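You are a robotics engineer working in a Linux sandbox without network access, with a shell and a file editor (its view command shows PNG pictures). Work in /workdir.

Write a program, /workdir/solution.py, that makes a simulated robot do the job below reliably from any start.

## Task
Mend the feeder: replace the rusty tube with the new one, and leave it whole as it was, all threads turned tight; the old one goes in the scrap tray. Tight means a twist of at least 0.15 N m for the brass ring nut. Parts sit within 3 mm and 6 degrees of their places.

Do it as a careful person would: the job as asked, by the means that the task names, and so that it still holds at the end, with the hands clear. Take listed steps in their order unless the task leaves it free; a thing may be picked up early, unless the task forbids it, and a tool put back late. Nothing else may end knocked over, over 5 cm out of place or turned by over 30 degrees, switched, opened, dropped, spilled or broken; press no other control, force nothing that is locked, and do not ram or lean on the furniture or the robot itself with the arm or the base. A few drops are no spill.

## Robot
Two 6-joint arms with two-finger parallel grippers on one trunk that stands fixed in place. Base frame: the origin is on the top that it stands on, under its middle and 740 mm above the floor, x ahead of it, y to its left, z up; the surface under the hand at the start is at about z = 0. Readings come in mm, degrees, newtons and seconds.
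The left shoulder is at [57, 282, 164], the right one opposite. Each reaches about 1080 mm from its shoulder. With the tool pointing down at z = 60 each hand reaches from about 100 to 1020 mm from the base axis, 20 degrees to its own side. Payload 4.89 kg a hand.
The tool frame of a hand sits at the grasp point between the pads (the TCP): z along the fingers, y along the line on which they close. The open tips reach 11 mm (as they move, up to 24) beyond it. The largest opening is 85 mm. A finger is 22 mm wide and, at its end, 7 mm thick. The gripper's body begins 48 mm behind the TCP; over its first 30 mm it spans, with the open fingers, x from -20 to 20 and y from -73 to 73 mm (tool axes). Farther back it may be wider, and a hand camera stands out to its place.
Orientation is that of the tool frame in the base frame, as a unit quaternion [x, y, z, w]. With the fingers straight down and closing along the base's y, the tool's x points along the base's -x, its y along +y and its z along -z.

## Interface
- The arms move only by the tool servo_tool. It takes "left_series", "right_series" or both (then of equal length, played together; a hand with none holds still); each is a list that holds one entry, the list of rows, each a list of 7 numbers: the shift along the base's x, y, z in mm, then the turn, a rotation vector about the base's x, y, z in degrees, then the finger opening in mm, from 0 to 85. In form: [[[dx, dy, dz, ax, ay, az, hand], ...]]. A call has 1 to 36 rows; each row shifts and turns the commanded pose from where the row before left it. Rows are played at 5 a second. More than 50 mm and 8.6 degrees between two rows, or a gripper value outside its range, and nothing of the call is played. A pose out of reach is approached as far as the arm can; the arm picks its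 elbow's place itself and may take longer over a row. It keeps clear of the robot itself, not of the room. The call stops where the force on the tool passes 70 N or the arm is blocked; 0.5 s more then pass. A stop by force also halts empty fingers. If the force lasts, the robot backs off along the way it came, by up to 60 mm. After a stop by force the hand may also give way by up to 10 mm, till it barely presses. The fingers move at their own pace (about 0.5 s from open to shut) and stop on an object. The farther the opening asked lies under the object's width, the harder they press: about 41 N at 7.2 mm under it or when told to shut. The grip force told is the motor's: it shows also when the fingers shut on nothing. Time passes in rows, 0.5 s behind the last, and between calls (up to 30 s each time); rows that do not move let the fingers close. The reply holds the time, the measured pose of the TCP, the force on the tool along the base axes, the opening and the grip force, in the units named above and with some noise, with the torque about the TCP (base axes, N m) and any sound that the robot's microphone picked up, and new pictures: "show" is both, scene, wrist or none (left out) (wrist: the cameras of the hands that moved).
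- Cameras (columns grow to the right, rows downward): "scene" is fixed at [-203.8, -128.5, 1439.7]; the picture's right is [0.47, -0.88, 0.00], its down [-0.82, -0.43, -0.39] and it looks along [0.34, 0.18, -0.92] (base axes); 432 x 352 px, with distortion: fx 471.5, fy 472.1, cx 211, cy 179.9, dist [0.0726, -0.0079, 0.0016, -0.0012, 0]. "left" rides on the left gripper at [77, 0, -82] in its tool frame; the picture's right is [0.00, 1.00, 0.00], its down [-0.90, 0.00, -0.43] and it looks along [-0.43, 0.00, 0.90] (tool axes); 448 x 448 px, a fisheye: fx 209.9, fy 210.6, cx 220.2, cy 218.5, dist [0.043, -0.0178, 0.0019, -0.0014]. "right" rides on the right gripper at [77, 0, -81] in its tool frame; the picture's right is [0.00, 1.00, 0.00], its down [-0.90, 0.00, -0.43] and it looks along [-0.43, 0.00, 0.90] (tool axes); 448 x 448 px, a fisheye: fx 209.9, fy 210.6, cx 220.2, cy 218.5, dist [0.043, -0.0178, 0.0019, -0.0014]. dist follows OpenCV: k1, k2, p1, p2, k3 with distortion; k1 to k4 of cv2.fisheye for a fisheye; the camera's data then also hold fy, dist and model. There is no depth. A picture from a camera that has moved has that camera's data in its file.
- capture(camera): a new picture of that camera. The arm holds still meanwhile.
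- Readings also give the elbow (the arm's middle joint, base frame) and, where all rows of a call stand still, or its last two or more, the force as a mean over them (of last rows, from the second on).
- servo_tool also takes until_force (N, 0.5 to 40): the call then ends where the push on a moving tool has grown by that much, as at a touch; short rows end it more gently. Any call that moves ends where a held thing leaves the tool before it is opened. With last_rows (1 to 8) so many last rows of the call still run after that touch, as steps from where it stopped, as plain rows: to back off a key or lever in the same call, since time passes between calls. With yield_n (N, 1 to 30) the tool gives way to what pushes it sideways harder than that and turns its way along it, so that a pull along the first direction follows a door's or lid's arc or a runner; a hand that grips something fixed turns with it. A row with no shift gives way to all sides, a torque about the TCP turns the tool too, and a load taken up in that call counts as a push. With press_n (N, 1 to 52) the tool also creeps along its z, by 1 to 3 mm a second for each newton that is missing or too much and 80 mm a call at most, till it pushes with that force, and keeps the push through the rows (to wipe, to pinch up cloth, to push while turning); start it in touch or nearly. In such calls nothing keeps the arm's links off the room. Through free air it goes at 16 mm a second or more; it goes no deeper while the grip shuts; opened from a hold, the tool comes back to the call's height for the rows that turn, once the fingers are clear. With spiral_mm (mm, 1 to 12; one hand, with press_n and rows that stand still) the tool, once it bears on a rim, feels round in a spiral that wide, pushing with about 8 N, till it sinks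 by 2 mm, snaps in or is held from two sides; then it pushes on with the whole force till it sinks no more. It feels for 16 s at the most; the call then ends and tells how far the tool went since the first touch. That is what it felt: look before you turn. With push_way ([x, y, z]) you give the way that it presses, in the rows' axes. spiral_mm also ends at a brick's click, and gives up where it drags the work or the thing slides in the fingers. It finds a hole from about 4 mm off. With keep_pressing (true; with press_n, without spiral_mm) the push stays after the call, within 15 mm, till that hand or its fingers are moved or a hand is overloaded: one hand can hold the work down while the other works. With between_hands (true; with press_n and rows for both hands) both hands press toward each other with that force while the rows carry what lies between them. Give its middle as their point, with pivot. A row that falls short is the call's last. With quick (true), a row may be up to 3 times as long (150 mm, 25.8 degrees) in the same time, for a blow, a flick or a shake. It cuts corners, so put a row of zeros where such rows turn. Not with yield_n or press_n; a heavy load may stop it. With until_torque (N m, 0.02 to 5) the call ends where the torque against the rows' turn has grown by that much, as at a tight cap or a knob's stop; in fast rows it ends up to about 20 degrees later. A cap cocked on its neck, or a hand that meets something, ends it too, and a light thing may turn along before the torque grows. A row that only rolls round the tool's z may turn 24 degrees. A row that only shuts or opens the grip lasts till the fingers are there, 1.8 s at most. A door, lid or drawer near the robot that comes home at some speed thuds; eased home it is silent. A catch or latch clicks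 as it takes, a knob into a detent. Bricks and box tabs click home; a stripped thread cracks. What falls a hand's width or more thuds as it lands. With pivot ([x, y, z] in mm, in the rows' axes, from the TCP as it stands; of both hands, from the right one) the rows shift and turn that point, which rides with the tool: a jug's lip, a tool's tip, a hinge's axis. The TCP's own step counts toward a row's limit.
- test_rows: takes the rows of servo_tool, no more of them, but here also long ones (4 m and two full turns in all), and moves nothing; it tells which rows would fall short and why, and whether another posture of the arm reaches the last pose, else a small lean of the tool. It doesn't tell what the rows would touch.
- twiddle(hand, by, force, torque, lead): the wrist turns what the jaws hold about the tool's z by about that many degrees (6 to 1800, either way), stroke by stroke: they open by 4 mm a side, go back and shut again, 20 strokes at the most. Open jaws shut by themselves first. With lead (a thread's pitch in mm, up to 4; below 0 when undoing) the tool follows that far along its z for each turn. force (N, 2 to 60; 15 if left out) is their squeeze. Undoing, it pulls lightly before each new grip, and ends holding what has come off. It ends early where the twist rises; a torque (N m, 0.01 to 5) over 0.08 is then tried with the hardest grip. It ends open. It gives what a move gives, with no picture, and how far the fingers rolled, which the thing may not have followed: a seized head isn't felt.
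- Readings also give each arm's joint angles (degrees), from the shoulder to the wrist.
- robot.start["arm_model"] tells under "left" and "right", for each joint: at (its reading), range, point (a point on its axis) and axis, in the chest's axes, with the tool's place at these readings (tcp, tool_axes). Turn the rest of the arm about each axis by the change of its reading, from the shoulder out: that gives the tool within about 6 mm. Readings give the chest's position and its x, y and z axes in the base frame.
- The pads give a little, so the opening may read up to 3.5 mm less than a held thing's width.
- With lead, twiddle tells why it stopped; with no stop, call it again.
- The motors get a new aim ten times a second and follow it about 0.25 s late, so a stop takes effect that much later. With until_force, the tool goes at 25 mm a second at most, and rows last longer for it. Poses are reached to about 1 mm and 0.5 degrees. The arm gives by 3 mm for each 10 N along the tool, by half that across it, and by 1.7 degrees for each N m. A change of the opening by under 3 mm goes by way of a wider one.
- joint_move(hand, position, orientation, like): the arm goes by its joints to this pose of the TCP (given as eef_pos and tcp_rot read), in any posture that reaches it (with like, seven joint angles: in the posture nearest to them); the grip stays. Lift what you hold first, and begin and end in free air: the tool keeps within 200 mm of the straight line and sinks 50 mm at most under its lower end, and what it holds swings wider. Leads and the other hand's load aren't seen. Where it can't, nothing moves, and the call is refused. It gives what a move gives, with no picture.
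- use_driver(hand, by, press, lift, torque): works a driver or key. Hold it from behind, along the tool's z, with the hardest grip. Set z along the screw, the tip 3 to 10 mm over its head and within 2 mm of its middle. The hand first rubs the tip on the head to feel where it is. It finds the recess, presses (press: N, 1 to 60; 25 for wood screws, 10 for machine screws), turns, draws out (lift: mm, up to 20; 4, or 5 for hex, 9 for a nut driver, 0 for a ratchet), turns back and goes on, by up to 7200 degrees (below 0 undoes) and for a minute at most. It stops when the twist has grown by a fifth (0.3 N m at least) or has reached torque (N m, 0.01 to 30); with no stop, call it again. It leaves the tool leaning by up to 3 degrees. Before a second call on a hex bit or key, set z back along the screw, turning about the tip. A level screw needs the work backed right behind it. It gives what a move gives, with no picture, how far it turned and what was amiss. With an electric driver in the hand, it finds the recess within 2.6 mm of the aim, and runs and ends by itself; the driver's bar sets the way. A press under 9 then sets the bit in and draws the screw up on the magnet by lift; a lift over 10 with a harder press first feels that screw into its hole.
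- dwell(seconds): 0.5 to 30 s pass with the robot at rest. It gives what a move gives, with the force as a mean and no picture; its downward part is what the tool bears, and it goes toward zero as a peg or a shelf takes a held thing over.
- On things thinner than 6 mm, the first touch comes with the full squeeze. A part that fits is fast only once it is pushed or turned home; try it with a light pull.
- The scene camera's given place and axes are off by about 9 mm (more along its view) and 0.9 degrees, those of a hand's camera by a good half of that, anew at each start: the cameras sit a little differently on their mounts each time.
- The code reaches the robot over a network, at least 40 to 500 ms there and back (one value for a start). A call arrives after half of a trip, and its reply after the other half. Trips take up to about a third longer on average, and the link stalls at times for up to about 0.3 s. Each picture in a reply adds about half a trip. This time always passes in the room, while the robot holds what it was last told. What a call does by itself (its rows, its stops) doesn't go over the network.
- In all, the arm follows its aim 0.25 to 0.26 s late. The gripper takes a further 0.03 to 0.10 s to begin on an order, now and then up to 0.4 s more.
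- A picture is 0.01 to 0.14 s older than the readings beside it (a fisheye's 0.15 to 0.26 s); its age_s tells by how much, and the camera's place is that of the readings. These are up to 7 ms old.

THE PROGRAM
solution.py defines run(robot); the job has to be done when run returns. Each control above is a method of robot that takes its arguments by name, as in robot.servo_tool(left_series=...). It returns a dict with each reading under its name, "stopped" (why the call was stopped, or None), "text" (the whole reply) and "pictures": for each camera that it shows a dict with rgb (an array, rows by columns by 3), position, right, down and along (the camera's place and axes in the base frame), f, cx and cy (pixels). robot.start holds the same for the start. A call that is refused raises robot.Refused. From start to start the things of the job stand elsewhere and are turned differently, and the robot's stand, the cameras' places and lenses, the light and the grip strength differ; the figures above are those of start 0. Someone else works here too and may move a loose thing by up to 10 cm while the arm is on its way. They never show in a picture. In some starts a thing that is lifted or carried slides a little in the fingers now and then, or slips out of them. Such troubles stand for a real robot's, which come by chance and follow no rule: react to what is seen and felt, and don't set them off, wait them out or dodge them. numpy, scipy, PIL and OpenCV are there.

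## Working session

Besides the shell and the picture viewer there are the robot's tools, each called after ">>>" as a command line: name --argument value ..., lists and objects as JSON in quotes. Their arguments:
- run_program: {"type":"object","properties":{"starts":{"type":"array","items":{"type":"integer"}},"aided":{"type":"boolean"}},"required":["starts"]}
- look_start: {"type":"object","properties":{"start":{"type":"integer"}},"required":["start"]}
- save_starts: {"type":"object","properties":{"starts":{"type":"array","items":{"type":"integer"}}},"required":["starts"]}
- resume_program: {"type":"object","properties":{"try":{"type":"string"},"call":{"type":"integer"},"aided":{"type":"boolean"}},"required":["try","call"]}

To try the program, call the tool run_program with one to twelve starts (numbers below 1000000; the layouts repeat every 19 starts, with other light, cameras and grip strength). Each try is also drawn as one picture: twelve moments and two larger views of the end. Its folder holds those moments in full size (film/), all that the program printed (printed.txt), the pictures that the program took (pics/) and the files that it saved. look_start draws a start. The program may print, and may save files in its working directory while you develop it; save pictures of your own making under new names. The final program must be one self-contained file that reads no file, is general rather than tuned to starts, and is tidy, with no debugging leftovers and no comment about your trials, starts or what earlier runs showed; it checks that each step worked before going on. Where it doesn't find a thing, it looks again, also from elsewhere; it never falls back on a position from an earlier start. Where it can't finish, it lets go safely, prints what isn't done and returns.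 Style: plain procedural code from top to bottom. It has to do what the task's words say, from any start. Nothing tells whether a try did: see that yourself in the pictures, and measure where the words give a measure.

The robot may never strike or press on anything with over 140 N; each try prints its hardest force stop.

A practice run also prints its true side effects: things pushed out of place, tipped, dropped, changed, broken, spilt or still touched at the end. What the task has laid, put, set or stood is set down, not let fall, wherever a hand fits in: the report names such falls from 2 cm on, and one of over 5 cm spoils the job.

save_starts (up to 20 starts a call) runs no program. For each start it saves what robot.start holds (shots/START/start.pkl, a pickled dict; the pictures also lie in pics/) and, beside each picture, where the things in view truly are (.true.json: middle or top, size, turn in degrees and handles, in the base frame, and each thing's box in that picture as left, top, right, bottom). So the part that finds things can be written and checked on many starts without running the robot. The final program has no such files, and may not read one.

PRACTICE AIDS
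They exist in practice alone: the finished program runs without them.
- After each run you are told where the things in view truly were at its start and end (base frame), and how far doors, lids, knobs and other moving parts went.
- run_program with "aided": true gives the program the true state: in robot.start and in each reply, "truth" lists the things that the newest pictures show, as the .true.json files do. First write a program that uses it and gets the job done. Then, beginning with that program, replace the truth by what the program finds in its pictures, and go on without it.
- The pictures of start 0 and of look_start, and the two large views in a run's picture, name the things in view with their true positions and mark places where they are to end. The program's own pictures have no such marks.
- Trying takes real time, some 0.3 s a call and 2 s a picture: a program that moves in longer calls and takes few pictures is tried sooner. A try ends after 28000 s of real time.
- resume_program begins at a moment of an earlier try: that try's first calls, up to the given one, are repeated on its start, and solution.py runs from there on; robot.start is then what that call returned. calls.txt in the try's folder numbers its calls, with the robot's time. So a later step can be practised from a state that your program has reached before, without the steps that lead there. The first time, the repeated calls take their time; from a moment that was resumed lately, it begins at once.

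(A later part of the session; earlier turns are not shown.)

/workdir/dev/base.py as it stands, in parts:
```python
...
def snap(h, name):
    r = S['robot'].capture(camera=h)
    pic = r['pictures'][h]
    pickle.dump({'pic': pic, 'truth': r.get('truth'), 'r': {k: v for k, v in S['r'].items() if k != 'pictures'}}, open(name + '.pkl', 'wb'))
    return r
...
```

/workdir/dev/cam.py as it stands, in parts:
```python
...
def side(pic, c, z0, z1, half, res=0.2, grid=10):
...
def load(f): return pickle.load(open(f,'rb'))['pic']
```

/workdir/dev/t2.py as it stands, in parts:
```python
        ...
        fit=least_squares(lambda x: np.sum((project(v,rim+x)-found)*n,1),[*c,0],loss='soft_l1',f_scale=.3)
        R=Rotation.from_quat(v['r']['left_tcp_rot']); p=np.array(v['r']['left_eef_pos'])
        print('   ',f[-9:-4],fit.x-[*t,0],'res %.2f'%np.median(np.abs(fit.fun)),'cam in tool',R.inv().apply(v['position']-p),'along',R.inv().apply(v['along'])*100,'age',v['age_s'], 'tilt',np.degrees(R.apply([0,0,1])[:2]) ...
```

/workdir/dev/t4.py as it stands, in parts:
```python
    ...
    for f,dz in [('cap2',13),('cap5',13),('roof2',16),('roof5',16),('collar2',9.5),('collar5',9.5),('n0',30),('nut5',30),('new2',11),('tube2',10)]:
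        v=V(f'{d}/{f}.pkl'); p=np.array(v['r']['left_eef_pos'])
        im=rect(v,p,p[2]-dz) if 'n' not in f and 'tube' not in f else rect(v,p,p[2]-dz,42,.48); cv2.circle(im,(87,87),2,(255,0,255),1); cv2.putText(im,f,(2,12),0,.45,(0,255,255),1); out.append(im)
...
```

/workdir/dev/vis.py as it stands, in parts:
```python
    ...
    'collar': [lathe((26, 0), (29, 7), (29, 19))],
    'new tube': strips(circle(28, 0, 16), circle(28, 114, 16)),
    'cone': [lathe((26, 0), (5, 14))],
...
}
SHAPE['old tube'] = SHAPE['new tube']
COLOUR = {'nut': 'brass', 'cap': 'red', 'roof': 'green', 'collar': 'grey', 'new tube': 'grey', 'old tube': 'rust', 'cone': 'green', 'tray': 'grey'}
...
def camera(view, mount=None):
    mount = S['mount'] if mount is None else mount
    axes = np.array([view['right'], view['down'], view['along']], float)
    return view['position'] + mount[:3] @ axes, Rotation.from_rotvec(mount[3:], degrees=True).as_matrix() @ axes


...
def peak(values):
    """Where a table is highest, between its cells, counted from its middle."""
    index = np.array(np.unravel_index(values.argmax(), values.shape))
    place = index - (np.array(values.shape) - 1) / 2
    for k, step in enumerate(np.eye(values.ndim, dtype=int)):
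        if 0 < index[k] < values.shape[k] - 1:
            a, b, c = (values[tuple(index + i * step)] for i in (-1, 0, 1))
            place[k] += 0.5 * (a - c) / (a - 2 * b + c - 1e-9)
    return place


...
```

View /workdir/dev/m.png

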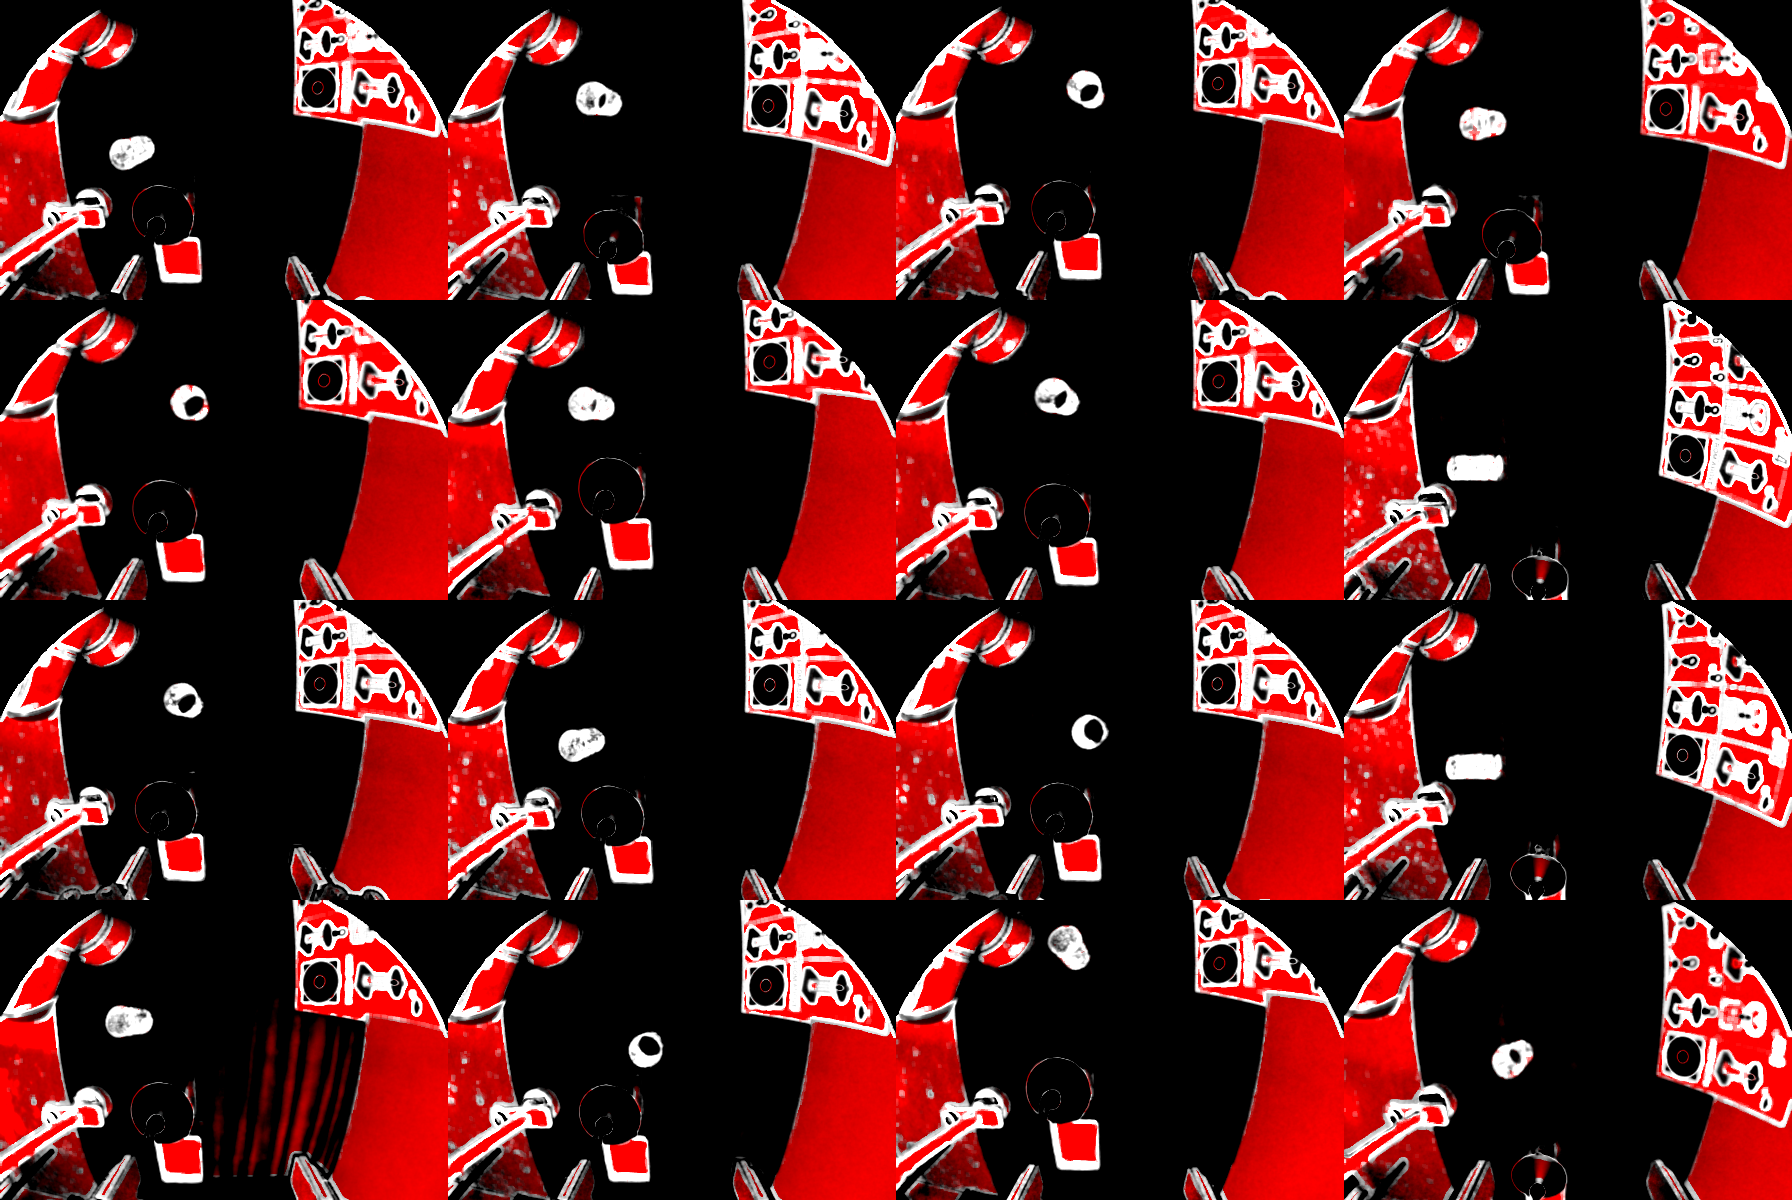

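```bash
cd /workdir/dev; cat > sol.py <<'E'
"""Mend the feeder: take it apart, swap the rusty tube for the new one and build it up again.

The left hand does the work and finds everything with its own camera.
Lengths are in mm, angles in degrees, places in the base frame.
"""
from collections import namedtuple

import cv2
import numpy as np
from scipy.optimize import least_squares
from scipy.spatial.transform import Rotation


class Slipped(Exception):
    """The held part has left the fingers."""


class Stuck(Exception):
    """A step cannot be finished."""


# ---------------------------------------------------------------- the things of the job

def turn(axes, degrees):
    return Rotation.from_euler(axes, degrees, degrees=True)


def circle(radius, z, n=32):
    t = np.linspace(0, 2 * np.pi, n, endpoint=False)
    return np.stack([radius * np.cos(t), radius * np.sin(t), np.full(n, float(z))], -1)


def lathe(*profile):
    return np.vstack([circle(radius, z) for radius, z in profile])


def band(*loops):
    """The convex pieces of a closed band that runs along these loops of points."""
    return [np.vstack([loop[[i - 1, i]] for loop in loops]) for i in range(len(loops[0]))]


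UP = np.array([0.0, 0.0, 1.0])
BOARD = 12.0        # top of the board
ROD_TIP = 193.5     # top of the feeder's rod
CLEAR = 260.0       # the empty hand passes over everything at this height
YAW = 90            # usual bearing of the hand's camera side
ATTEMPTS = 5

STANDING = [turn('z', 0)]
HEADED = [turn('z', heading) for heading in range(0, 180, 30)]
LYING = [heading * turn('y', 90) for heading in HEADED]
RING = band(*[turn('x', 90).apply(circle(15 + r, z, 16)) + 27 * UP for r, z, _ in circle(3, 0, 8)])
TUBE = band(circle(28, 0, 16), circle(28, 114, 16))
BOX = [np.array([[x, y, z] for x in (-75, 75) for y in (-60, 60) for z in (0, 30)], float)]

# Convex pieces about the middle of the underside, colour, least contrast and ways to rest.
Look = namedtuple('Look', 'pieces colour contrast stances')
LOOKS = {
    'nut': Look([lathe((9, 0), (9, 9))] + RING, 'brass', 0.35, HEADED),
    'cap': Look([lathe((14, 0), (14, 10), (12, 12))], 'red', 0.35, STANDING),
    'roof': Look([lathe((60, 0), (60, 2), (13, 25)), lathe((13, 25), (13, 34))], 'green', 0.45, STANDING),
    'collar': Look([lathe((26, 0), (29, 7), (29, 19))], 'grey', 0.4, STANDING),
    'new tube': Look(TUBE, 'mesh', 0.3, STANDING + LYING),
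    'old tube': Look(TUBE, 'rust', 0.1, STANDING + LYING),
    'tray': Look(BOX, 'grey', 0.4, HEADED),
    'hole': Look([circle(3.6, 0)], 'dark', 0.3, STANDING),
    'rod tip': Look([circle(2.6, 0)], 'white', 0.25, STANDING),
}

# Height of the underside on the feeder; the tool's height over the underside and the width held
# in a grip; the opening before the grip; the room that the part needs when it is put aside.
Part = namedtuple('Part', 'seat grip width opening room')
PARTS = {
    'nut': Part(184, 40, 6, 46, 32),
    'cap': Part(172, 25, 26.5, 50, 32),
    'roof': Part(138, 50, 25, 50, 78),
    'collar': Part(131, 28.5, 58, 80, 46),
    'new tube': Part(24, 125, 56, 80, 110),
    'old tube': Part(24, 124, 55, 80, 110),
}
SPOTS = [(160, -120), (160, -50), (160, 30), (290, -50), (290, -190), (160, -200), (290, 90), (150, 130), (120, 280)]
VIEWPOINTS = [(330, 100, 400), (330, -180, 400), (450, 0, 400), (330, 280, 400)]

Sight = namedtuple('Sight', 'contrast place attitude')
S = {}


def points(name):
    return np.vstack(LOOKS[name].pieces)


def middle(name, sight):
    return sight.place + sight.attitude.apply(points(name).mean(0))


def upright(sight):
    return sight.attitude.apply(UP)[2] > 0.9


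def bearing(vector):
    return np.degrees(np.arctan2(vector[1], vector[0]))


def apart(a, b):
    return np.hypot(a[0] - b[0], a[1] - b[1])


def in_tray(xy, margin=0):
    tray = S['seen'].get('tray')
    return tray is not None and np.all(np.abs(tray.attitude.inv().apply([*xy[:2], 0] - tray.place)[:2]) < np.array([72, 57]) + margin)


def ground(xy):
    """Height of what a loose part rests on: the tray's floor, the board, or the table beside it."""
    dx, dy = xy[:2] - S['axis']
    return BOARD + 4 if in_tray(xy) else BOARD if dx > -74 and dy > -260 else 0.0


# ---------------------------------------------------------------- moving

def tcp():
    return np.array(S['now']['left_eef_pos'], float)


def tool():
    return Rotation.from_quat(S['now']['left_tcp_rot'])


def yaw():
    """Bearing of the camera side, counted on through the wrist's whole range."""
    about = S['now']['left_joint angles'][6] + 150
    return about + (bearing(tool().apply([1, 0, 0])) - about + 180) % 360 - 180


def pointing(heading, lean=0):
    """Fingers down with the camera on the side of this heading; the wrist leans to that side."""
    return turn('z', heading) * turn('y', lean) * turn('x', 180)


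def play(steps, **options):
    """Play steps of shift and turn. Tell whether one of the options' stops ended them."""
    steps = np.diff(np.round(np.cumsum(steps, 0), 1), axis=0, prepend=0)
    rows = [step + [S['opening']] for step in np.round(steps, 1).tolist()]
    for first in range(0, len(rows), 36):
        now = S['now'] = S['robot'].servo_tool(left_series=[rows[first:first + 36]], **options)
        if S['held'] and now['left_finger_gap'] < S['width'] / 2:
            S['held'] = None
            raise Slipped()
        if now['stopped']:
            return True
    return False


def shift(vector=(0, 0, 0), roll=0, rows=1, **options):
    return play(np.tile([*vector, 0, 0, roll], (rows, 1)) / rows, **options)


def fingers(opening):
    S['opening'] = opening
    shift()


def release(opening):
    S['held'] = None
    fingers(opening)


def weight():
    """The load that hangs on the hand, as a mean over a short rest."""
    shift(rows=5)
    return S['tare'] - S['now']['left_contact_force'][2]


def go(goal, heading=None, lean=0, step=40):
    """Move in a straight line through free air and make sure that the hand has arrived."""
    for _ in range(2):
        heading = yaw() if heading is None else heading
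        way, roll = goal - tcp(), heading - yaw()
        tilt = (turn('z', -roll) * pointing(heading, lean) * tool().inv()).as_rotvec(degrees=True)
        n = int(max(np.linalg.norm(way) / step, (abs(roll) + np.linalg.norm(tilt)) / 8)) + 1
        path = [turn('z', roll * i / n) * Rotation.from_rotvec(tilt * i / n, degrees=True) for i in range(n + 1)]
        if play([[*way / n, *(b * a.inv()).as_rotvec(degrees=True)] for a, b in zip(path, path[1:])]):
            shift(rows=3)
        if np.linalg.norm(goal - tcp()) < 6:
            return
    raise Stuck('the hand cannot get to %s' % np.round(goal))


def rise(z, step=25):
    way = z - tcp()[2]
    if way > 1 and shift(way * UP, rows=int(way / step) + 1):
        shift(rows=3)


def travel(xy, z, heading):
    """Go up, across and down again."""
    high = max(z, ROD_TIP + 15 + S['depth'] if S['held'] else CLEAR)
    if apart(xy, tcp()) > 15 or abs(heading - yaw()) > 15:
        rise(high)
        go(np.array([*xy[:2], max(high, min(tcp()[2], 340))]), heading)
    if abs(z - tcp()[2]) > 4 or apart(xy, tcp()) > 3:
        go(np.array([*xy[:2], z]), heading, step=30)


def settle(xy, within=0.5):
    """Work off the joints' slack until the tool is over this place."""
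    for _ in range(6):
        if apart(xy, tcp()) < within:
            return
        shift([*0.8 * (xy[:2] - tcp()[:2]), 0])


def lower(z, force=3, step=3):
    """Go straight down to this height. Tell whether a touch came first."""
    way = tcp()[2] - z
    return way > 0 and shift(-way * UP, rows=int(way / step) + 1, until_force=force)


def reachable(xy, z, headings=(YAW, YAW - 40, YAW + 40, YAW - 80, YAW + 80)):
    """The first of these headings with which the arm can come down at this place, or None."""
    high = max(tcp()[2], CLEAR)
    for heading in headings:
        rows = [[0, 0, high - tcp()[2], 0, 0, 0], [*(xy[:2] - tcp()[:2]), 0, 0, 0, heading - yaw()], [0, 0, z - high, 0, 0, 0]]
        reply = S['robot'].test_rows(left_series=[[np.round(row, 1).tolist() + [80] for row in rows]])
        if 'fall short' not in reply['text']:
            return heading
    return None


def heading_for(xy, z, *headings):
    heading = reachable(xy, z, *headings)
    if heading is None:
        raise Stuck('the arm does not reach %s' % np.round(xy[:2]))
    return heading


# ---------------------------------------------------------------- seeing

def ramp(value, low, high):
    return np.clip((value - low) / (high - low), 0, 1).astype(np.float32)


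def colours(rgb):
    """Maps of the parts' colours, taken against the wood so that the light's cast drops out."""
    light = np.log(cv2.GaussianBlur(rgb.astype(np.float32), (0, 0), 0.6) + 6)
    ratios = light[..., :2] - light[..., 1:]
    if 'wood' not in S:
        centre = np.s_[60:260, 150:300]
        S['wood'] = np.median(ratios[centre][rgb[centre].max(-1) < 250], axis=0)
    red, yellow = np.moveaxis(ratios - S['wood'], -1, 0)
    lit = ramp(light.max(-1), np.log(22), np.log(32))
    green = ramp(-red, 0.25, 0.5) * lit
    grey = ramp(-red - yellow, 0.08, 0.3) * (1 - green) * lit
    rough = cv2.dilate(cv2.medianBlur(np.abs(cv2.Laplacian(light.mean(-1), cv2.CV_32F)), 5), np.ones((3, 3)))
    return {
        'green': green,
        'grey': grey,
        'mesh': grey * ramp(rough, 0.03, 0.07),
        'red': ramp(red - yellow, 0.4, 0.9) * lit,
        'rust': ramp(red, 0.05, 0.35) * lit,
        'brass': ramp(yellow, 0.15, 0.55) * ramp(red, -0.15, 0) * lit,
        'dark': -light.max(-1),
        'white': light.min(-1),
    }


def look():
    """A picture from the resting hand, with the camera's place taken from the tool's."""
    shift()
    view = dict(S['robot'].capture(camera='left')['pictures']['left'])
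    view['axes'] = np.array([view['right'], view['down'], view['along']], float)
    S.setdefault('lever', view['axes'] @ (view['position'] - tcp()))
    view['position'] = tcp() + S['lever'] @ view['axes']
    view.update(colours(view['rgb']))
    return view


def camera(view, mount=None):
    mount = S['mount'] if mount is None else mount
    return view['position'] + mount[:3] @ view['axes'], Rotation.from_rotvec(mount[3:], degrees=True).as_matrix() @ view['axes']


def project(view, places, mount=None):
    origin, axes = camera(view, mount)
    p = (places - origin) @ axes.T
    r = np.hypot(p[..., 0], p[..., 1]) + 1e-9
    angle = np.arctan2(r, p[..., 2])
    scale = angle * np.polyval([*view['dist'][3::-1], 1], angle ** 2) / r
    return p[..., :2] * scale[..., None] * [view['f'], view['fy']] + [view['cx'], view['cy']]


def on_level(view, pixel, z):
    origin, axes = camera(view)
    q = (pixel - [view['cx'], view['cy']]) / [view['f'], view['fy']]
    r = angle = np.hypot(*q) + 1e-9
    for _ in range(6):
        angle = r / np.polyval([*view['dist'][3::-1], 1], angle ** 2)
    ray = np.array([*(q / r * np.sin(angle)), np.cos(angle)]) @ axes
    return origin + ray * (z - origin[2]) / min(ray[2], -0.05)


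def in_view(view, place):
    offset = project(view, place) - [view['cx'], view['cy']]
    return np.hypot(*offset) < 0.9 * view['f'] and offset[1] < 0.4 * view['f']


def sample(image, pixels):
    pixels = pixels.astype(np.float32)
    return cv2.remap(image, pixels[..., 0], pixels[..., 1], cv2.INTER_LINEAR)


def peak(values):
    """Where a table is highest, between its cells, counted from its middle."""
    index = np.array(np.unravel_index(values.argmax(), values.shape))
    place = index - (np.array(values.shape) - 1) / 2
    for k, step in enumerate(np.eye(values.ndim, dtype=int)):
        if 0 < index[k] < values.shape[k] - 1:
            a, b, c = (values[tuple(index + i * step)] for i in (-1, 0, 1))
            place[k] += 0.5 * (a - c) / (a - 2 * b + c - 1e-9)
    return place


def match(view, name, place, attitude, reach):
    """Slide a thing's outline over its colour, up to reach from this place, to where it stands out most."""
    pieces = [project(view, piece @ attitude.as_matrix().T + place) for piece in LOOKS[name].pieces]
    corner = np.floor(np.vstack(pieces).min(0)).astype(int) - 8
    size = np.ceil(np.vstack(pieces).max(0)).astype(int) + 9 - corner
    fine = np.zeros(size[::-1] * 3, np.uint8)
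    for piece in pieces:
        cv2.fillConvexPoly(fine, cv2.convexHull(np.round((piece - corner) * 24 + 8).astype(np.int32)), 255, shift=3)
    inside = cv2.resize(fine, tuple(size), interpolation=cv2.INTER_AREA).astype(np.float32) / 255
    around = cv2.GaussianBlur(inside, (0, 0), 3) * (1 - inside)
    centre = place + attitude.apply(points(name).mean(0))
    span = int(reach * view['f'] / np.linalg.norm(centre - view['position'])) + 2
    crop = np.float32([[1, 0, span - corner[0]], [0, 1, span - corner[1]]])
    patch = cv2.warpAffine(view[LOOKS[name].colour], crop, tuple(size + 2 * span))
    contrast = cv2.matchTemplate(patch, inside / inside.sum() - around / around.sum(), cv2.TM_CCORR)
    moved = on_level(view, project(view, centre) + peak(contrast)[::-1], centre[2]) - centre
    return Sight(float(contrast.max()), place + moved, attitude)


def best(sights):
    return max(sights, key=lambda sight: sight.contrast, default=Sight(0, None, None))


def resting(name, xy, attitude, level=None):
    """The place of a thing that rests in this attitude with its middle over xy."""
    body = attitude.apply(points(name))
    level = ground(xy) if level is None else level
    return np.array([*(xy[:2] - body.mean(0)[:2]), level - body[:, 2].min()])


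def refine(view, name, xy, attitude, level=None, reach=15):
    """Fit the place, and the heading where it shows, of a thing that rests about there."""
    headed = LOOKS[name].stances is HEADED or attitude.apply(UP)[2] < 0.9
    for span, swing in ((reach, 15), (4, 7), (2, 3), (1, 1.5)):
        tried = [turn('z', angle) * attitude for angle in ((0, -swing, swing) if headed else (0,))]
        sight = best(match(view, name, resting(name, xy, one, level), one, span) for one in tried)
        xy, attitude = middle(name, sight), sight.attitude
    return sight


def plain(name, sight):
    return sight.contrast > LOOKS[name].contrast


def possible(name, xy):
    """Leave out the robot, the leaflet and the things that look like this one."""
    if xy[0] < 70 or apart(xy, (0, 0)) < 110:
        return False
    if 'axis' not in S:
        return xy[0] < 450
    dx, dy = xy[:2] - S['axis']
    if dx > 250 and dy > 170 or dx > 450:
        return False
    if name in ('new tube', 'collar') and in_tray(xy, 25) or name == 'old tube' and max(abs(dx), abs(dy)) < 75:
        return False
    return True


def scan(view, name, centre, radius, level=None):
    """The best sight of a thing within this radius of a place."""
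    steps = np.arange(-(radius // 60), radius // 60 + 1) * 60
    anchors = [np.add(centre[:2], (dx, dy)) for dx in steps for dy in steps if np.hypot(dx, dy) <= radius]
    sights = [match(view, name, resting(name, xy, stance, level), stance, 35)
              for xy in anchors if in_view(view, np.array([*xy, level or BOARD])) for stance in LOOKS[name].stances]
    sights = sorted((s for s in sights if possible(name, middle(name, s))), key=lambda s: -s.contrast)
    return best(refine(view, name, middle(name, s), s.attitude, level) for s in sights[:4])


def survey(name, level=None):
    """Look for a thing all over the table, from one place after the other."""
    for viewpoint in VIEWPOINTS:
        travel(viewpoint, viewpoint[2], YAW)
        sight = scan(look(), name, (340, viewpoint[1]), 360, level)
        if plain(name, sight):
            yield sight


def find(name):
    """Bring the hand over a loose thing and give a fresh sight of it."""
    def guesses():
        if name in S['seen']:
            yield S['seen'][name]
        yield from survey(name)

    for sight in guesses():
        for _ in range(3):
            xy = middle(name, sight)
            heading = reachable(xy, CLEAR)
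            if heading is None:
                break
            travel(xy, CLEAR, heading)
            sight = scan(look(), name, xy, 130)
            if not plain(name, sight):
                break
            S['seen'][name] = sight
            if apart(xy, middle(name, sight)) < 30:
                return sight
    raise Stuck('the %s is nowhere to be seen' % name)


def rim_edges(view, axis):
    """Points of the roof's rim, the pixels where the picture shows them, and the outline's normals."""
    rim = circle(60, PARTS['roof'].seat + 2, 90)
    pixels = project(view, rim + [*axis, 0])
    normals = (np.roll(pixels, -1, 0) - np.roll(pixels, 1, 0))[:, ::-1] * [1, -1]
    normals *= np.sign(np.sum(normals * (pixels - pixels.mean(0)))) / np.linalg.norm(normals, axis=1, keepdims=True)
    across = pixels[:, None] + np.arange(-9, 9.1, 0.5)[:, None] * normals[:, None]
    rgb = cv2.GaussianBlur(view['rgb'].astype(np.float32), (0, 0), 0.8)
    fall = -np.gradient(sample(rgb[..., 1] * np.exp(S['wood'][0]) - rgb[..., 0], across), axis=1)
    found = pixels + 0.5 * np.array([peak(row) for row in fall]) * normals
    green, hidden = sample(view['green'], across), sample(view['red'] + view['brass'], across)
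    good = (green[:, :3].mean(1) > 0.7) & (green[:, -3:].mean(1) < 0.2) & (hidden.max(1) < 0.5)
    return rim[good], found[good], normals[good]


def calibrate(views, axis):
    """Fit the camera's seat on the hand and the feeder's axis to the roof's rim. Tell whether they fit."""
    def misfit(x):
        errors = [np.sum((project(view, rim + [*x[6:8], 0], x[:6]) - found) * normals, 1) + x[8]
                  for view, (rim, found, normals) in zip(views, edges)]
        return np.concatenate(errors + [x[:3] / 8, x[3:6], x[8:] * 2])

    guess = np.array([*S['mount'], *axis, 0.0])
    for _ in range(3):
        edges = [rim_edges(view, guess[6:8]) for view in views]
        fit = least_squares(misfit, guess, loss='soft_l1', f_scale=0.4)
        guess = fit.x
        S['mount'] = guess[:6]
    if min(len(rim) for rim, _, _ in edges) < 35 or np.median(np.abs(fit.fun)) > 0.5:
        S['mount'] = np.zeros(6)
        return False
    S['axis'] = guess[6:8]
    return True


def look_at_feeder():
    """Look down on the feeder with the empty hand, and take its axis anew from the rod's tip."""
    for z, heading in ((230, YAW), (250, YAW - 20), (250, YAW + 20)):
        travel(S['axis'], z, heading)
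        view = look()
        tip = refine(view, 'rod tip', S['axis'], STANDING[0], ROD_TIP, 3)
        if plain('rod tip', tip):
            S['axis'] = tip.place[:2]
            break
    return view


def on_feeder(view, name):
    sight = match(view, name, np.array([*S['axis'], PARTS[name].seat]), STANDING[0], 5)
    return sight.contrast > 0.7 * LOOKS[name].contrast and apart(sight.place, S['axis']) < 4


def offset_in_hand(name):
    """Where the held part's axis is, from the tool and in the tool's axes."""
    place, attitude = tcp() - S['depth'] * UP, turn('z', yaw())
    view = look()
    if name in ('cap', 'roof', 'collar'):
        sight = refine(view, 'hole', place, attitude, place[2] + points(name)[:, 2].max(), 6)
    else:
        sight = match(view, name, match(view, name, place, attitude, 6).place, attitude, 1)
    return tool().inv().apply([*(sight.place - place)[:2], 0])


# ---------------------------------------------------------------- handling

def close_on(name, width, depth):
    """Shut the fingers and tell whether they hold something of this width."""
    fingers(0)
    if abs(S['now']['left_finger_gap'] - width) > 4:
        return False
    S.update(held=name, width=width, depth=depth)
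    return True


def grasp(name, place):
    """Come down round an upright part from right above it and take hold."""
    part = PARTS[name]
    z = place[2] + part.grip
    fingers(part.opening)
    go(np.array([*place[:2], z + 22]))
    lower(z, 4, 5)
    settle(place)
    if tcp()[2] < z + 4 and close_on(name, part.width, tcp()[2] - place[2]):
        return True
    release(part.opening)
    rise(z + 45)
    return False


def put_down(xy):
    """Carry the held part to this place, set it down by touch and let go."""
    name, z = S['held'], ground(xy) + S['depth']
    heading = heading_for(xy, z - 5)
    travel(xy, z + 30, heading)
    lower(z + 8, 3, 5)
    if tcp()[2] > z + 12:
        return False
    lower(z - 15, 2.5, 2)
    S['seen'][name] = Sight(1, np.array([*xy[:2], ground(xy)]), turn('z', heading))
    release(PARTS[name].opening)
    rise(z + 45)
    return True


def free_spots(name):
    """Places beside the feeder that showed bare board last time, with room for this part and the hand."""
    view, room = S['bench'], PARTS[name].room
    things = sum(view[colour] for colour in ('green', 'red', 'brass', 'mesh'))
    for spot in S['axis'] + SPOTS:
        area = np.stack([circle(radius, BOARD) for radius in np.linspace(3, min(room, 70), 8)]) + [*spot, 0]
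        crowded = any(apart(spot, middle(other, sight)) < room + PARTS[other].room
                      for other, sight in S['seen'].items() if other in PARTS and other != name)
        if not crowded and not in_tray(spot, room) and sample(things, project(view, area)).mean() < 0.08:
            if reachable(spot, BOARD + 20) is not None:
                yield spot


def put_aside():
    name = S['held']
    if not any(put_down(spot) for spot in free_spots(name)):
        raise Stuck('there is no free place for the %s' % name)


def take_lying(name, sight, heading, lean, along):
    """Take a lying tube across its axis, this far from its middle toward the camera's side."""
    attitude = pointing(heading, lean)
    goal = middle(name, sight) + along * turn('z', heading).apply([1, 0, 0])
    back = -attitude.apply(UP)
    fingers(85)
    travel(goal + 70 * back, CLEAR - 60, heading)
    go(goal + 70 * back, heading, lean, 25)
    shift(goal + 2 * UP - tcp(), rows=14, until_force=5)
    if close_on(name, PARTS[name].width, 60):
        return True
    release(85)
    go(goal + 70 * back, heading, lean)
    return False


def stand_up(name, sight):
    """One step toward standing a lying tube up: lay it ready in the open, or from there tip it upright."""
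    spot = S['axis'] + (130, 290)
    lie = bearing(sight.attitude.apply(UP))
    heading = YAW + (lie - YAW + 90) % 180 - 90
    if apart(middle(name, sight), spot) > 40 or abs(heading - YAW) > 20:
        heading = heading_for(middle(name, sight), middle(name, sight)[2], (heading, heading - 180 * np.sign(heading - YAW)))
        if take_lying(name, sight, heading, 0, 0):
            travel(spot, BOARD + 55, YAW)
            lower(BOARD + 18, 2.5, 2)
            S['seen'][name] = Sight(1, resting(name, spot, LYING[3]), LYING[3])
            release(85)
    elif take_lying(name, sight, heading, -45, -30):
        rise(BOARD + 140)
        go(tcp(), heading, 45)
        lower(BOARD + 72, 2.5, 2)
        S['seen'][name] = Sight(1, np.array([*tcp()[:2], BOARD]), STANDING[0])
        release(85)
        go(tcp() - 70 * tool().apply(UP), heading, 45, 20)


def pick_up(name):
    """Find a loose part, wherever it is by now, and take it from above."""
    part = PARTS[name]
    for _ in range(ATTEMPTS + 2):
        sight = find(name)
        if not upright(sight):
            stand_up(name, sight)
            continue
        z = sight.place[2] + part.grip
        if name == 'nut':
            heading = YAW + (bearing(sight.attitude.apply([1, 0, 0])) - YAW + 90) % 180 - 90
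        else:
            heading = heading_for(sight.place, z)
        fingers(part.opening)
        travel(sight.place, z + 45, heading)
        close = refine(look(), name, sight.place, sight.attitude)
        if plain(name, close) and apart(close.place, sight.place) < 8 and grasp(name, close.place):
            del S['seen'][name]
            return
    raise Stuck('the %s cannot be picked up' % name)


def feel_for_rod(name, heading):
    """Bring the held part's hole over the rod and try around there until it goes on."""
    clear = ROD_TIP + S['depth']
    travel(S['axis'], clear + 25, YAW)
    S['offset'] = offset_in_hand(name)
    aim = S['axis'] - pointing(heading).apply(S['offset'])[:2]
    touch, drop = (clear - 14, 4) if name == 'roof' else (clear, 1.2 if name == 'nut' else 4)
    go(np.array([*aim, clear + 25]), heading)
    go(np.array([*aim, touch + 6]), heading, step=10)
    tries = sorted((aim + (dx, dy) for dx in np.arange(-4, 4.1, 0.25) for dy in np.arange(-4, 4.1, 0.25)), key=lambda xy: apart(xy, aim))
    for _ in range(14):
        settle(tries[0])
        lower(touch - 7, 3, 2)
        if tcp()[2] < touch - drop:
            return True
        tries = [xy for xy in tries if apart(xy, tcp()) > 1.2]
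        shift(5 * UP, rows=2)
    return False


# ---------------------------------------------------------------- the steps of the job

def begin(robot):
    S.clear()
    S.update(robot=robot, now=robot.start, opening=85, held=None, mount=np.zeros(6), seen={}, tare=0)
    way = np.array([480, -395, 650]) - robot.start['right_eef_pos']
    n = int(np.linalg.norm(way) / 40) + 1
    S['now'] = robot.servo_tool(right_series=[[np.round(way / n, 1).tolist() + [0, 0, 0, 85]] * n])


def find_feeder():
    """Find the feeder by its roof and look at it from all sides, which also shows how the camera sits."""
    for sight in survey('roof', PARTS['roof'].seat):
        views = [look()]
        for z, heading in ((335, YAW - 90), (CLEAR, YAW + 180), (CLEAR, YAW)):
            travel(sight.place, z, heading)
            views.append(look())
        if calibrate(views, sight.place[:2]):
            S['bench'] = views[-1]
            for name, view in (('tray', views[1]), ('new tube', views[0])):
                sight = scan(view, name, view['position'], 360)
                S['seen'][name] = sight if plain(name, sight) else find(name)
            return
    raise Stuck('the feeder is nowhere to be seen')


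def nut_on_top(view):
    return best(refine(view, 'nut', S['axis'], stance, PARTS['nut'].seat, 4) for stance in HEADED)


def unscrew_nut():
    """Undo the nut by half turns until a light pull no longer lifts the feeder, and put it aside."""
    part = PARTS['nut']
    travel(S['axis'], CLEAR, YAW)
    nut = nut_on_top(look())
    if not plain('nut', nut):
        raise Stuck('the nut does not show on the feeder')
    heading = YAW + (bearing(nut.attitude.apply([1, 0, 0])) - YAW + 135) % 180 - 135
    travel(S['axis'], CLEAR, heading)
    S['tare'] = -weight()
    if not grasp('nut', np.array([*S['axis'], part.seat])):
        raise Stuck('the nut cannot be gripped')
    for stroke in range(1, 25):
        shift(0.5 * UP, 180, 8)
        shift(4 * UP)
        pulled = 4
        if weight() < 1.9:
            shift(4 * UP)
            pulled = 8
            if abs(weight()) < 1.9:
                break
        shift(-pulled * UP)
        release(part.opening)
        shift(roll=-180, rows=8)
        if not close_on('nut', part.width, S['depth']):
            raise Stuck('the nut is not between the fingers')
    else:
        raise Stuck('the nut does not come off')
    S['strokes'] = stroke
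    put_aside()


def lift_off(name):
    """Lift a part off the rod. Tell whether it was still there."""
    for _ in range(ATTEMPTS):
        S['bench'] = look_at_feeder()
        if not on_feeder(S['bench'], name):
            return False
        if grasp(name, np.array([*S['axis'], PARTS[name].seat])):
            rise(ROD_TIP + 15 + S['depth'], 15)
            return True
    raise Stuck('the %s does not come off' % name)


def take_off(name):
    for _ in range(ATTEMPTS):
        try:
            if lift_off(name):
                put_aside()
            return
        except Slipped:
            pass
    raise Stuck('the %s keeps slipping' % name)


def scrap_old_tube():
    for _ in range(ATTEMPTS):
        try:
            tray = find('tray')
            if not lift_off('old tube'):
                pick_up('old tube')
            put_down(tray.place)
        except Slipped:
            continue
        if in_tray(middle('old tube', find('old tube')), -20):
            return
    raise Stuck('the old tube does not get into the tray')


def put_on(name):
    """Thread a loose part on the rod and let it down on its seat."""
    part = PARTS[name]
    for _ in range(ATTEMPTS):
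        try:
            pick_up(name)
            if name == 'new tube':
                travel(S['axis'], ROD_TIP + 15 + S['depth'], YAW)
                go(np.array([*S['axis'], part.seat + S['depth'] + 35]), step=20)
                settle(S['axis'])
            if name == 'new tube' or feel_for_rod(name, YAW):
                lower(part.seat + S['depth'] + 8, 4, 5)
                lower(part.seat + S['depth'] - 8, 4, 2)
            if tcp()[2] > part.seat + S['depth'] + 4:
                rise(ROD_TIP + 15 + S['depth'], 15)
                put_aside()
                continue
            release(part.opening)
        except Slipped:
            pass
        S['bench'] = look_at_feeder()
        if on_feeder(S['bench'], name):
            return
    raise Stuck('the %s does not go on' % name)


def twist():
    shift(rows=4)
    return S['now']['left_wrist_torque'][2] - S['twist']


def screw_on_nut():
    """Start the nut on the rod, turn it home by half turns and tighten it."""
    part = PARTS['nut']
    pick_up('nut')
    if not feel_for_rod('nut', YAW + 180):
        raise Stuck('the nut does not find the rod')
    S['twist'] = 0
    for stroke in range(1, S['strokes'] + 8):
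        shift(-UP)
        shift(-0.6 * UP, -180, 15, until_torque=0.25)
        while 0.15 < twist() < 0.36 and yaw() > YAW - 45:
            shift(roll=-5, rows=2)
        tight = twist() > 0.33
        if stroke == 2:
            shift(5 * UP)
            if weight() < 1.9:
                raise Stuck('the nut does not catch')
            shift(-5 * UP)
        release(part.opening)
        if tight:
            break
        shift(1.1 * UP, 180, 8)
        if not close_on('nut', part.width, S['depth']):
            raise Stuck('the nut is not between the fingers')
    else:
        raise Stuck('the nut does not get tight')
    rise(CLEAR)


def withdraw():
    """Set down what is still held and take the hand away."""
    try:
        if S['held'] and abs(weight()) < 2.5:
            put_aside()
    except (Slipped, Stuck):
        pass
    if S['held']:
        lower(S['depth'] - 10)
    release(max(S['opening'], 46) if S['opening'] else 85)
    rise(400)


def run(robot):
    steps = [
        ('find the feeder', find_feeder),
        ('unscrew the nut', unscrew_nut),
        ('take off the cap', lambda: take_off('cap')),
        ('take off the roof', lambda: take_off('roof')),
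        ('take off the collar', lambda: take_off('collar')),
        ('put the old tube in the tray', scrap_old_tube),
        ('put on the new tube', lambda: put_on('new tube')),
        ('put on the collar', lambda: put_on('collar')),
        ('put on the roof', lambda: put_on('roof')),
        ('put on the cap', lambda: put_on('cap')),
        ('screw on the nut', screw_on_nut),
    ]
    begin(robot)
    try:
        while steps:
            steps[0][1]()
            steps.pop(0)
        print('The feeder is mended.')
    except (Stuck, Slipped, robot.Refused) as reason:
        print('Stopped: %s. Not done: %s.' % (reason, ', '.join(title for title, _ in steps)))
    withdraw()
E
cat > dbg.py <<'E'


# ---- development log
import pickle as _pk
_LOG = open('log.txt', 'w')
def _f(v):
    if isinstance(v, Sight):
        return 'none' if v.place is None else '<%.2f %s h%.0f u%.1f>' % (v.contrast, _f(v.place), bearing(v.attitude.apply([1, 0, 1e-3]) if upright(v) else v.attitude.apply(UP)), v.attitude.apply(UP)[2])
    if isinstance(v, (np.ndarray, list, tuple)): return '(' + ' '.join(_f(x) for x in v) + ')'
    if isinstance(v, (float, np.floating)): return '%g' % round(float(v), 2 if abs(v) < 3 else 1)
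    if isinstance(v, dict): return 'view%d' % v.get('n', -1)
    if isinstance(v, Rotation): return 'R'
    return str(v)
def _log(*a):
    n = S['now']
    print('%4.0f c%d' % (n['time'], _N[1]), *a, '| p', _f(tcp()), 'y%.0f' % yaw(), 'F', _f(n['left_contact_force']), 'T', _f(n['left_wrist_torque'][2]), 'g', n['left_finger_gap'], file=_LOG, flush=True)
_N = [0, 0]
def _wrap(name):
    f = globals()[name]
    def g(*a, **k):
        try: r = f(*a, **k)
        except Exception as e:
            _log(name, _f(a), 'RAISED', repr(e)); raise
        _log(name, _f(a), '->', _f(r)); return r
    globals()[name] = g
_look = look
def look():
    v = _look(); _N[0] += 1; v['n'] = _N[0]
    _pk.dump({'view': {k: v[k] for k in ('rgb', 'position', 'axes', 'f', 'fy', 'cx', 'cy', 'dist')}, 'tcp': tcp(), 'quat': S['now']['left_tcp_rot'], 'truth': _T[0],
              'S': {k: S.get(k) for k in ('mount', 'wood', 'axis', 'held', 'depth')}, 'seen': {k: (s.contrast, s.place, s.attitude.as_quat()) for k, s in S['seen'].items()}}, open('v%03d.pkl' % _N[0], 'wb'))
    return v
_T = [None]
class _Spy:
    def __init__(s, r): s.r = r; s.start = r.start; s.Refused = r.Refused
    def __getattr__(s, name):
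        def call(**k):
            out = getattr(s.r, name)(**k); _N[1] += 1
            if name == 'capture': _T[0] = out.get('truth')
            if name == 'test_rows' and 'fall short' in out['text']: _log('  test', out['text'][:150])
            if name == 'servo_tool':
                extra = [l for l in out['text'].split('\n') if not l.startswith(('left_', 'right_', 'time', 'chest', 'left joints', 'right joints', 'stop', 'truth'))]
                if extra or out['stopped'] and not any(x.startswith('until') for x in k) or out['stopped'] and 'grown' not in out['stopped'] and _N[1] < 0: _log('  !!', out['stopped'], extra); print('!!', out['time'], out['stopped'], extra)
            return out
        return call
for _n in 'scan on_feeder offset_in_hand close_on put_down lower weight twist calibrate look_at_feeder nut_on_top take_lying feel_for_rod find pick_up'.split():
    if _n in globals(): _wrap(_n)
_refine = refine
def refine(view, name, *a, **k):
    r = _refine(view, name, *a, **k)
    import sys
    if sys._getframe(1).f_code.co_name != '<genexpr>': _log('  refine', _f(view), name, _f(r))
    return r
_run = run
def run(robot):
    _run(_Spy(robot)); print('t', S['now']['time'])
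E
cat > off.py <<'E'
import sol,pickle,glob,numpy as np,cv2
from sol import *
np.set_printoptions(precision=2,suppress=True,linewidth=200)
def V(f):
    D=pickle.load(open(f,'rb')); v=dict(D['pic']); v['truth']={t['name']:t for t in D['truth']}
    S['now']=D['r']
    v['axes']=np.array([v['right'],v['down'],v['along']]); S.setdefault('lever',v['axes']@(v['position']-tcp())); v['position']=tcp()+S['lever']@v['axes']
    v.update(colours(v['rgb'])); return v
def cal(d):
    S.clear(); S.update(mount=np.zeros(6),seen={})
    vs=[V(f) for f in sorted(glob.glob(d+'/s[0-4].pkl'))]
    s=scan(vs[0],'roof',(340,100),360,138)
    ok=calibrate(vs,s.place[:2]); return s,ok,vs
def W(f):
    D=pickle.load(open(f,'rb')); S.clear(); S.update({k:v for k,v in D['S'].items() if v is not None}); S['held']=D['S']['held']
    S['seen']={k:Sight(c,p,Rotation.from_quat(q)) for k,(c,p,q) in D['seen'].items()}
    S['now']={'left_eef_pos':D['tcp'],'left_tcp_rot':D['quat'],'left_joint angles':[0]*7}
    v=D['view']; v['truth']={t['name']:t for t in D['truth'] or []}; v.update(colours(v['rgb'])); return v
E
cat > t7.py <<'E'
from off import *
import time
for d in sorted(glob.glob('../runs/010_*'))+sorted(glob.glob('../runs/007_*')):
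    t0=time.time(); s,ok,vs=cal(d); line='%s roof %.2f %s %s'%(d[-7:],s.contrast,ok,S['axis'])
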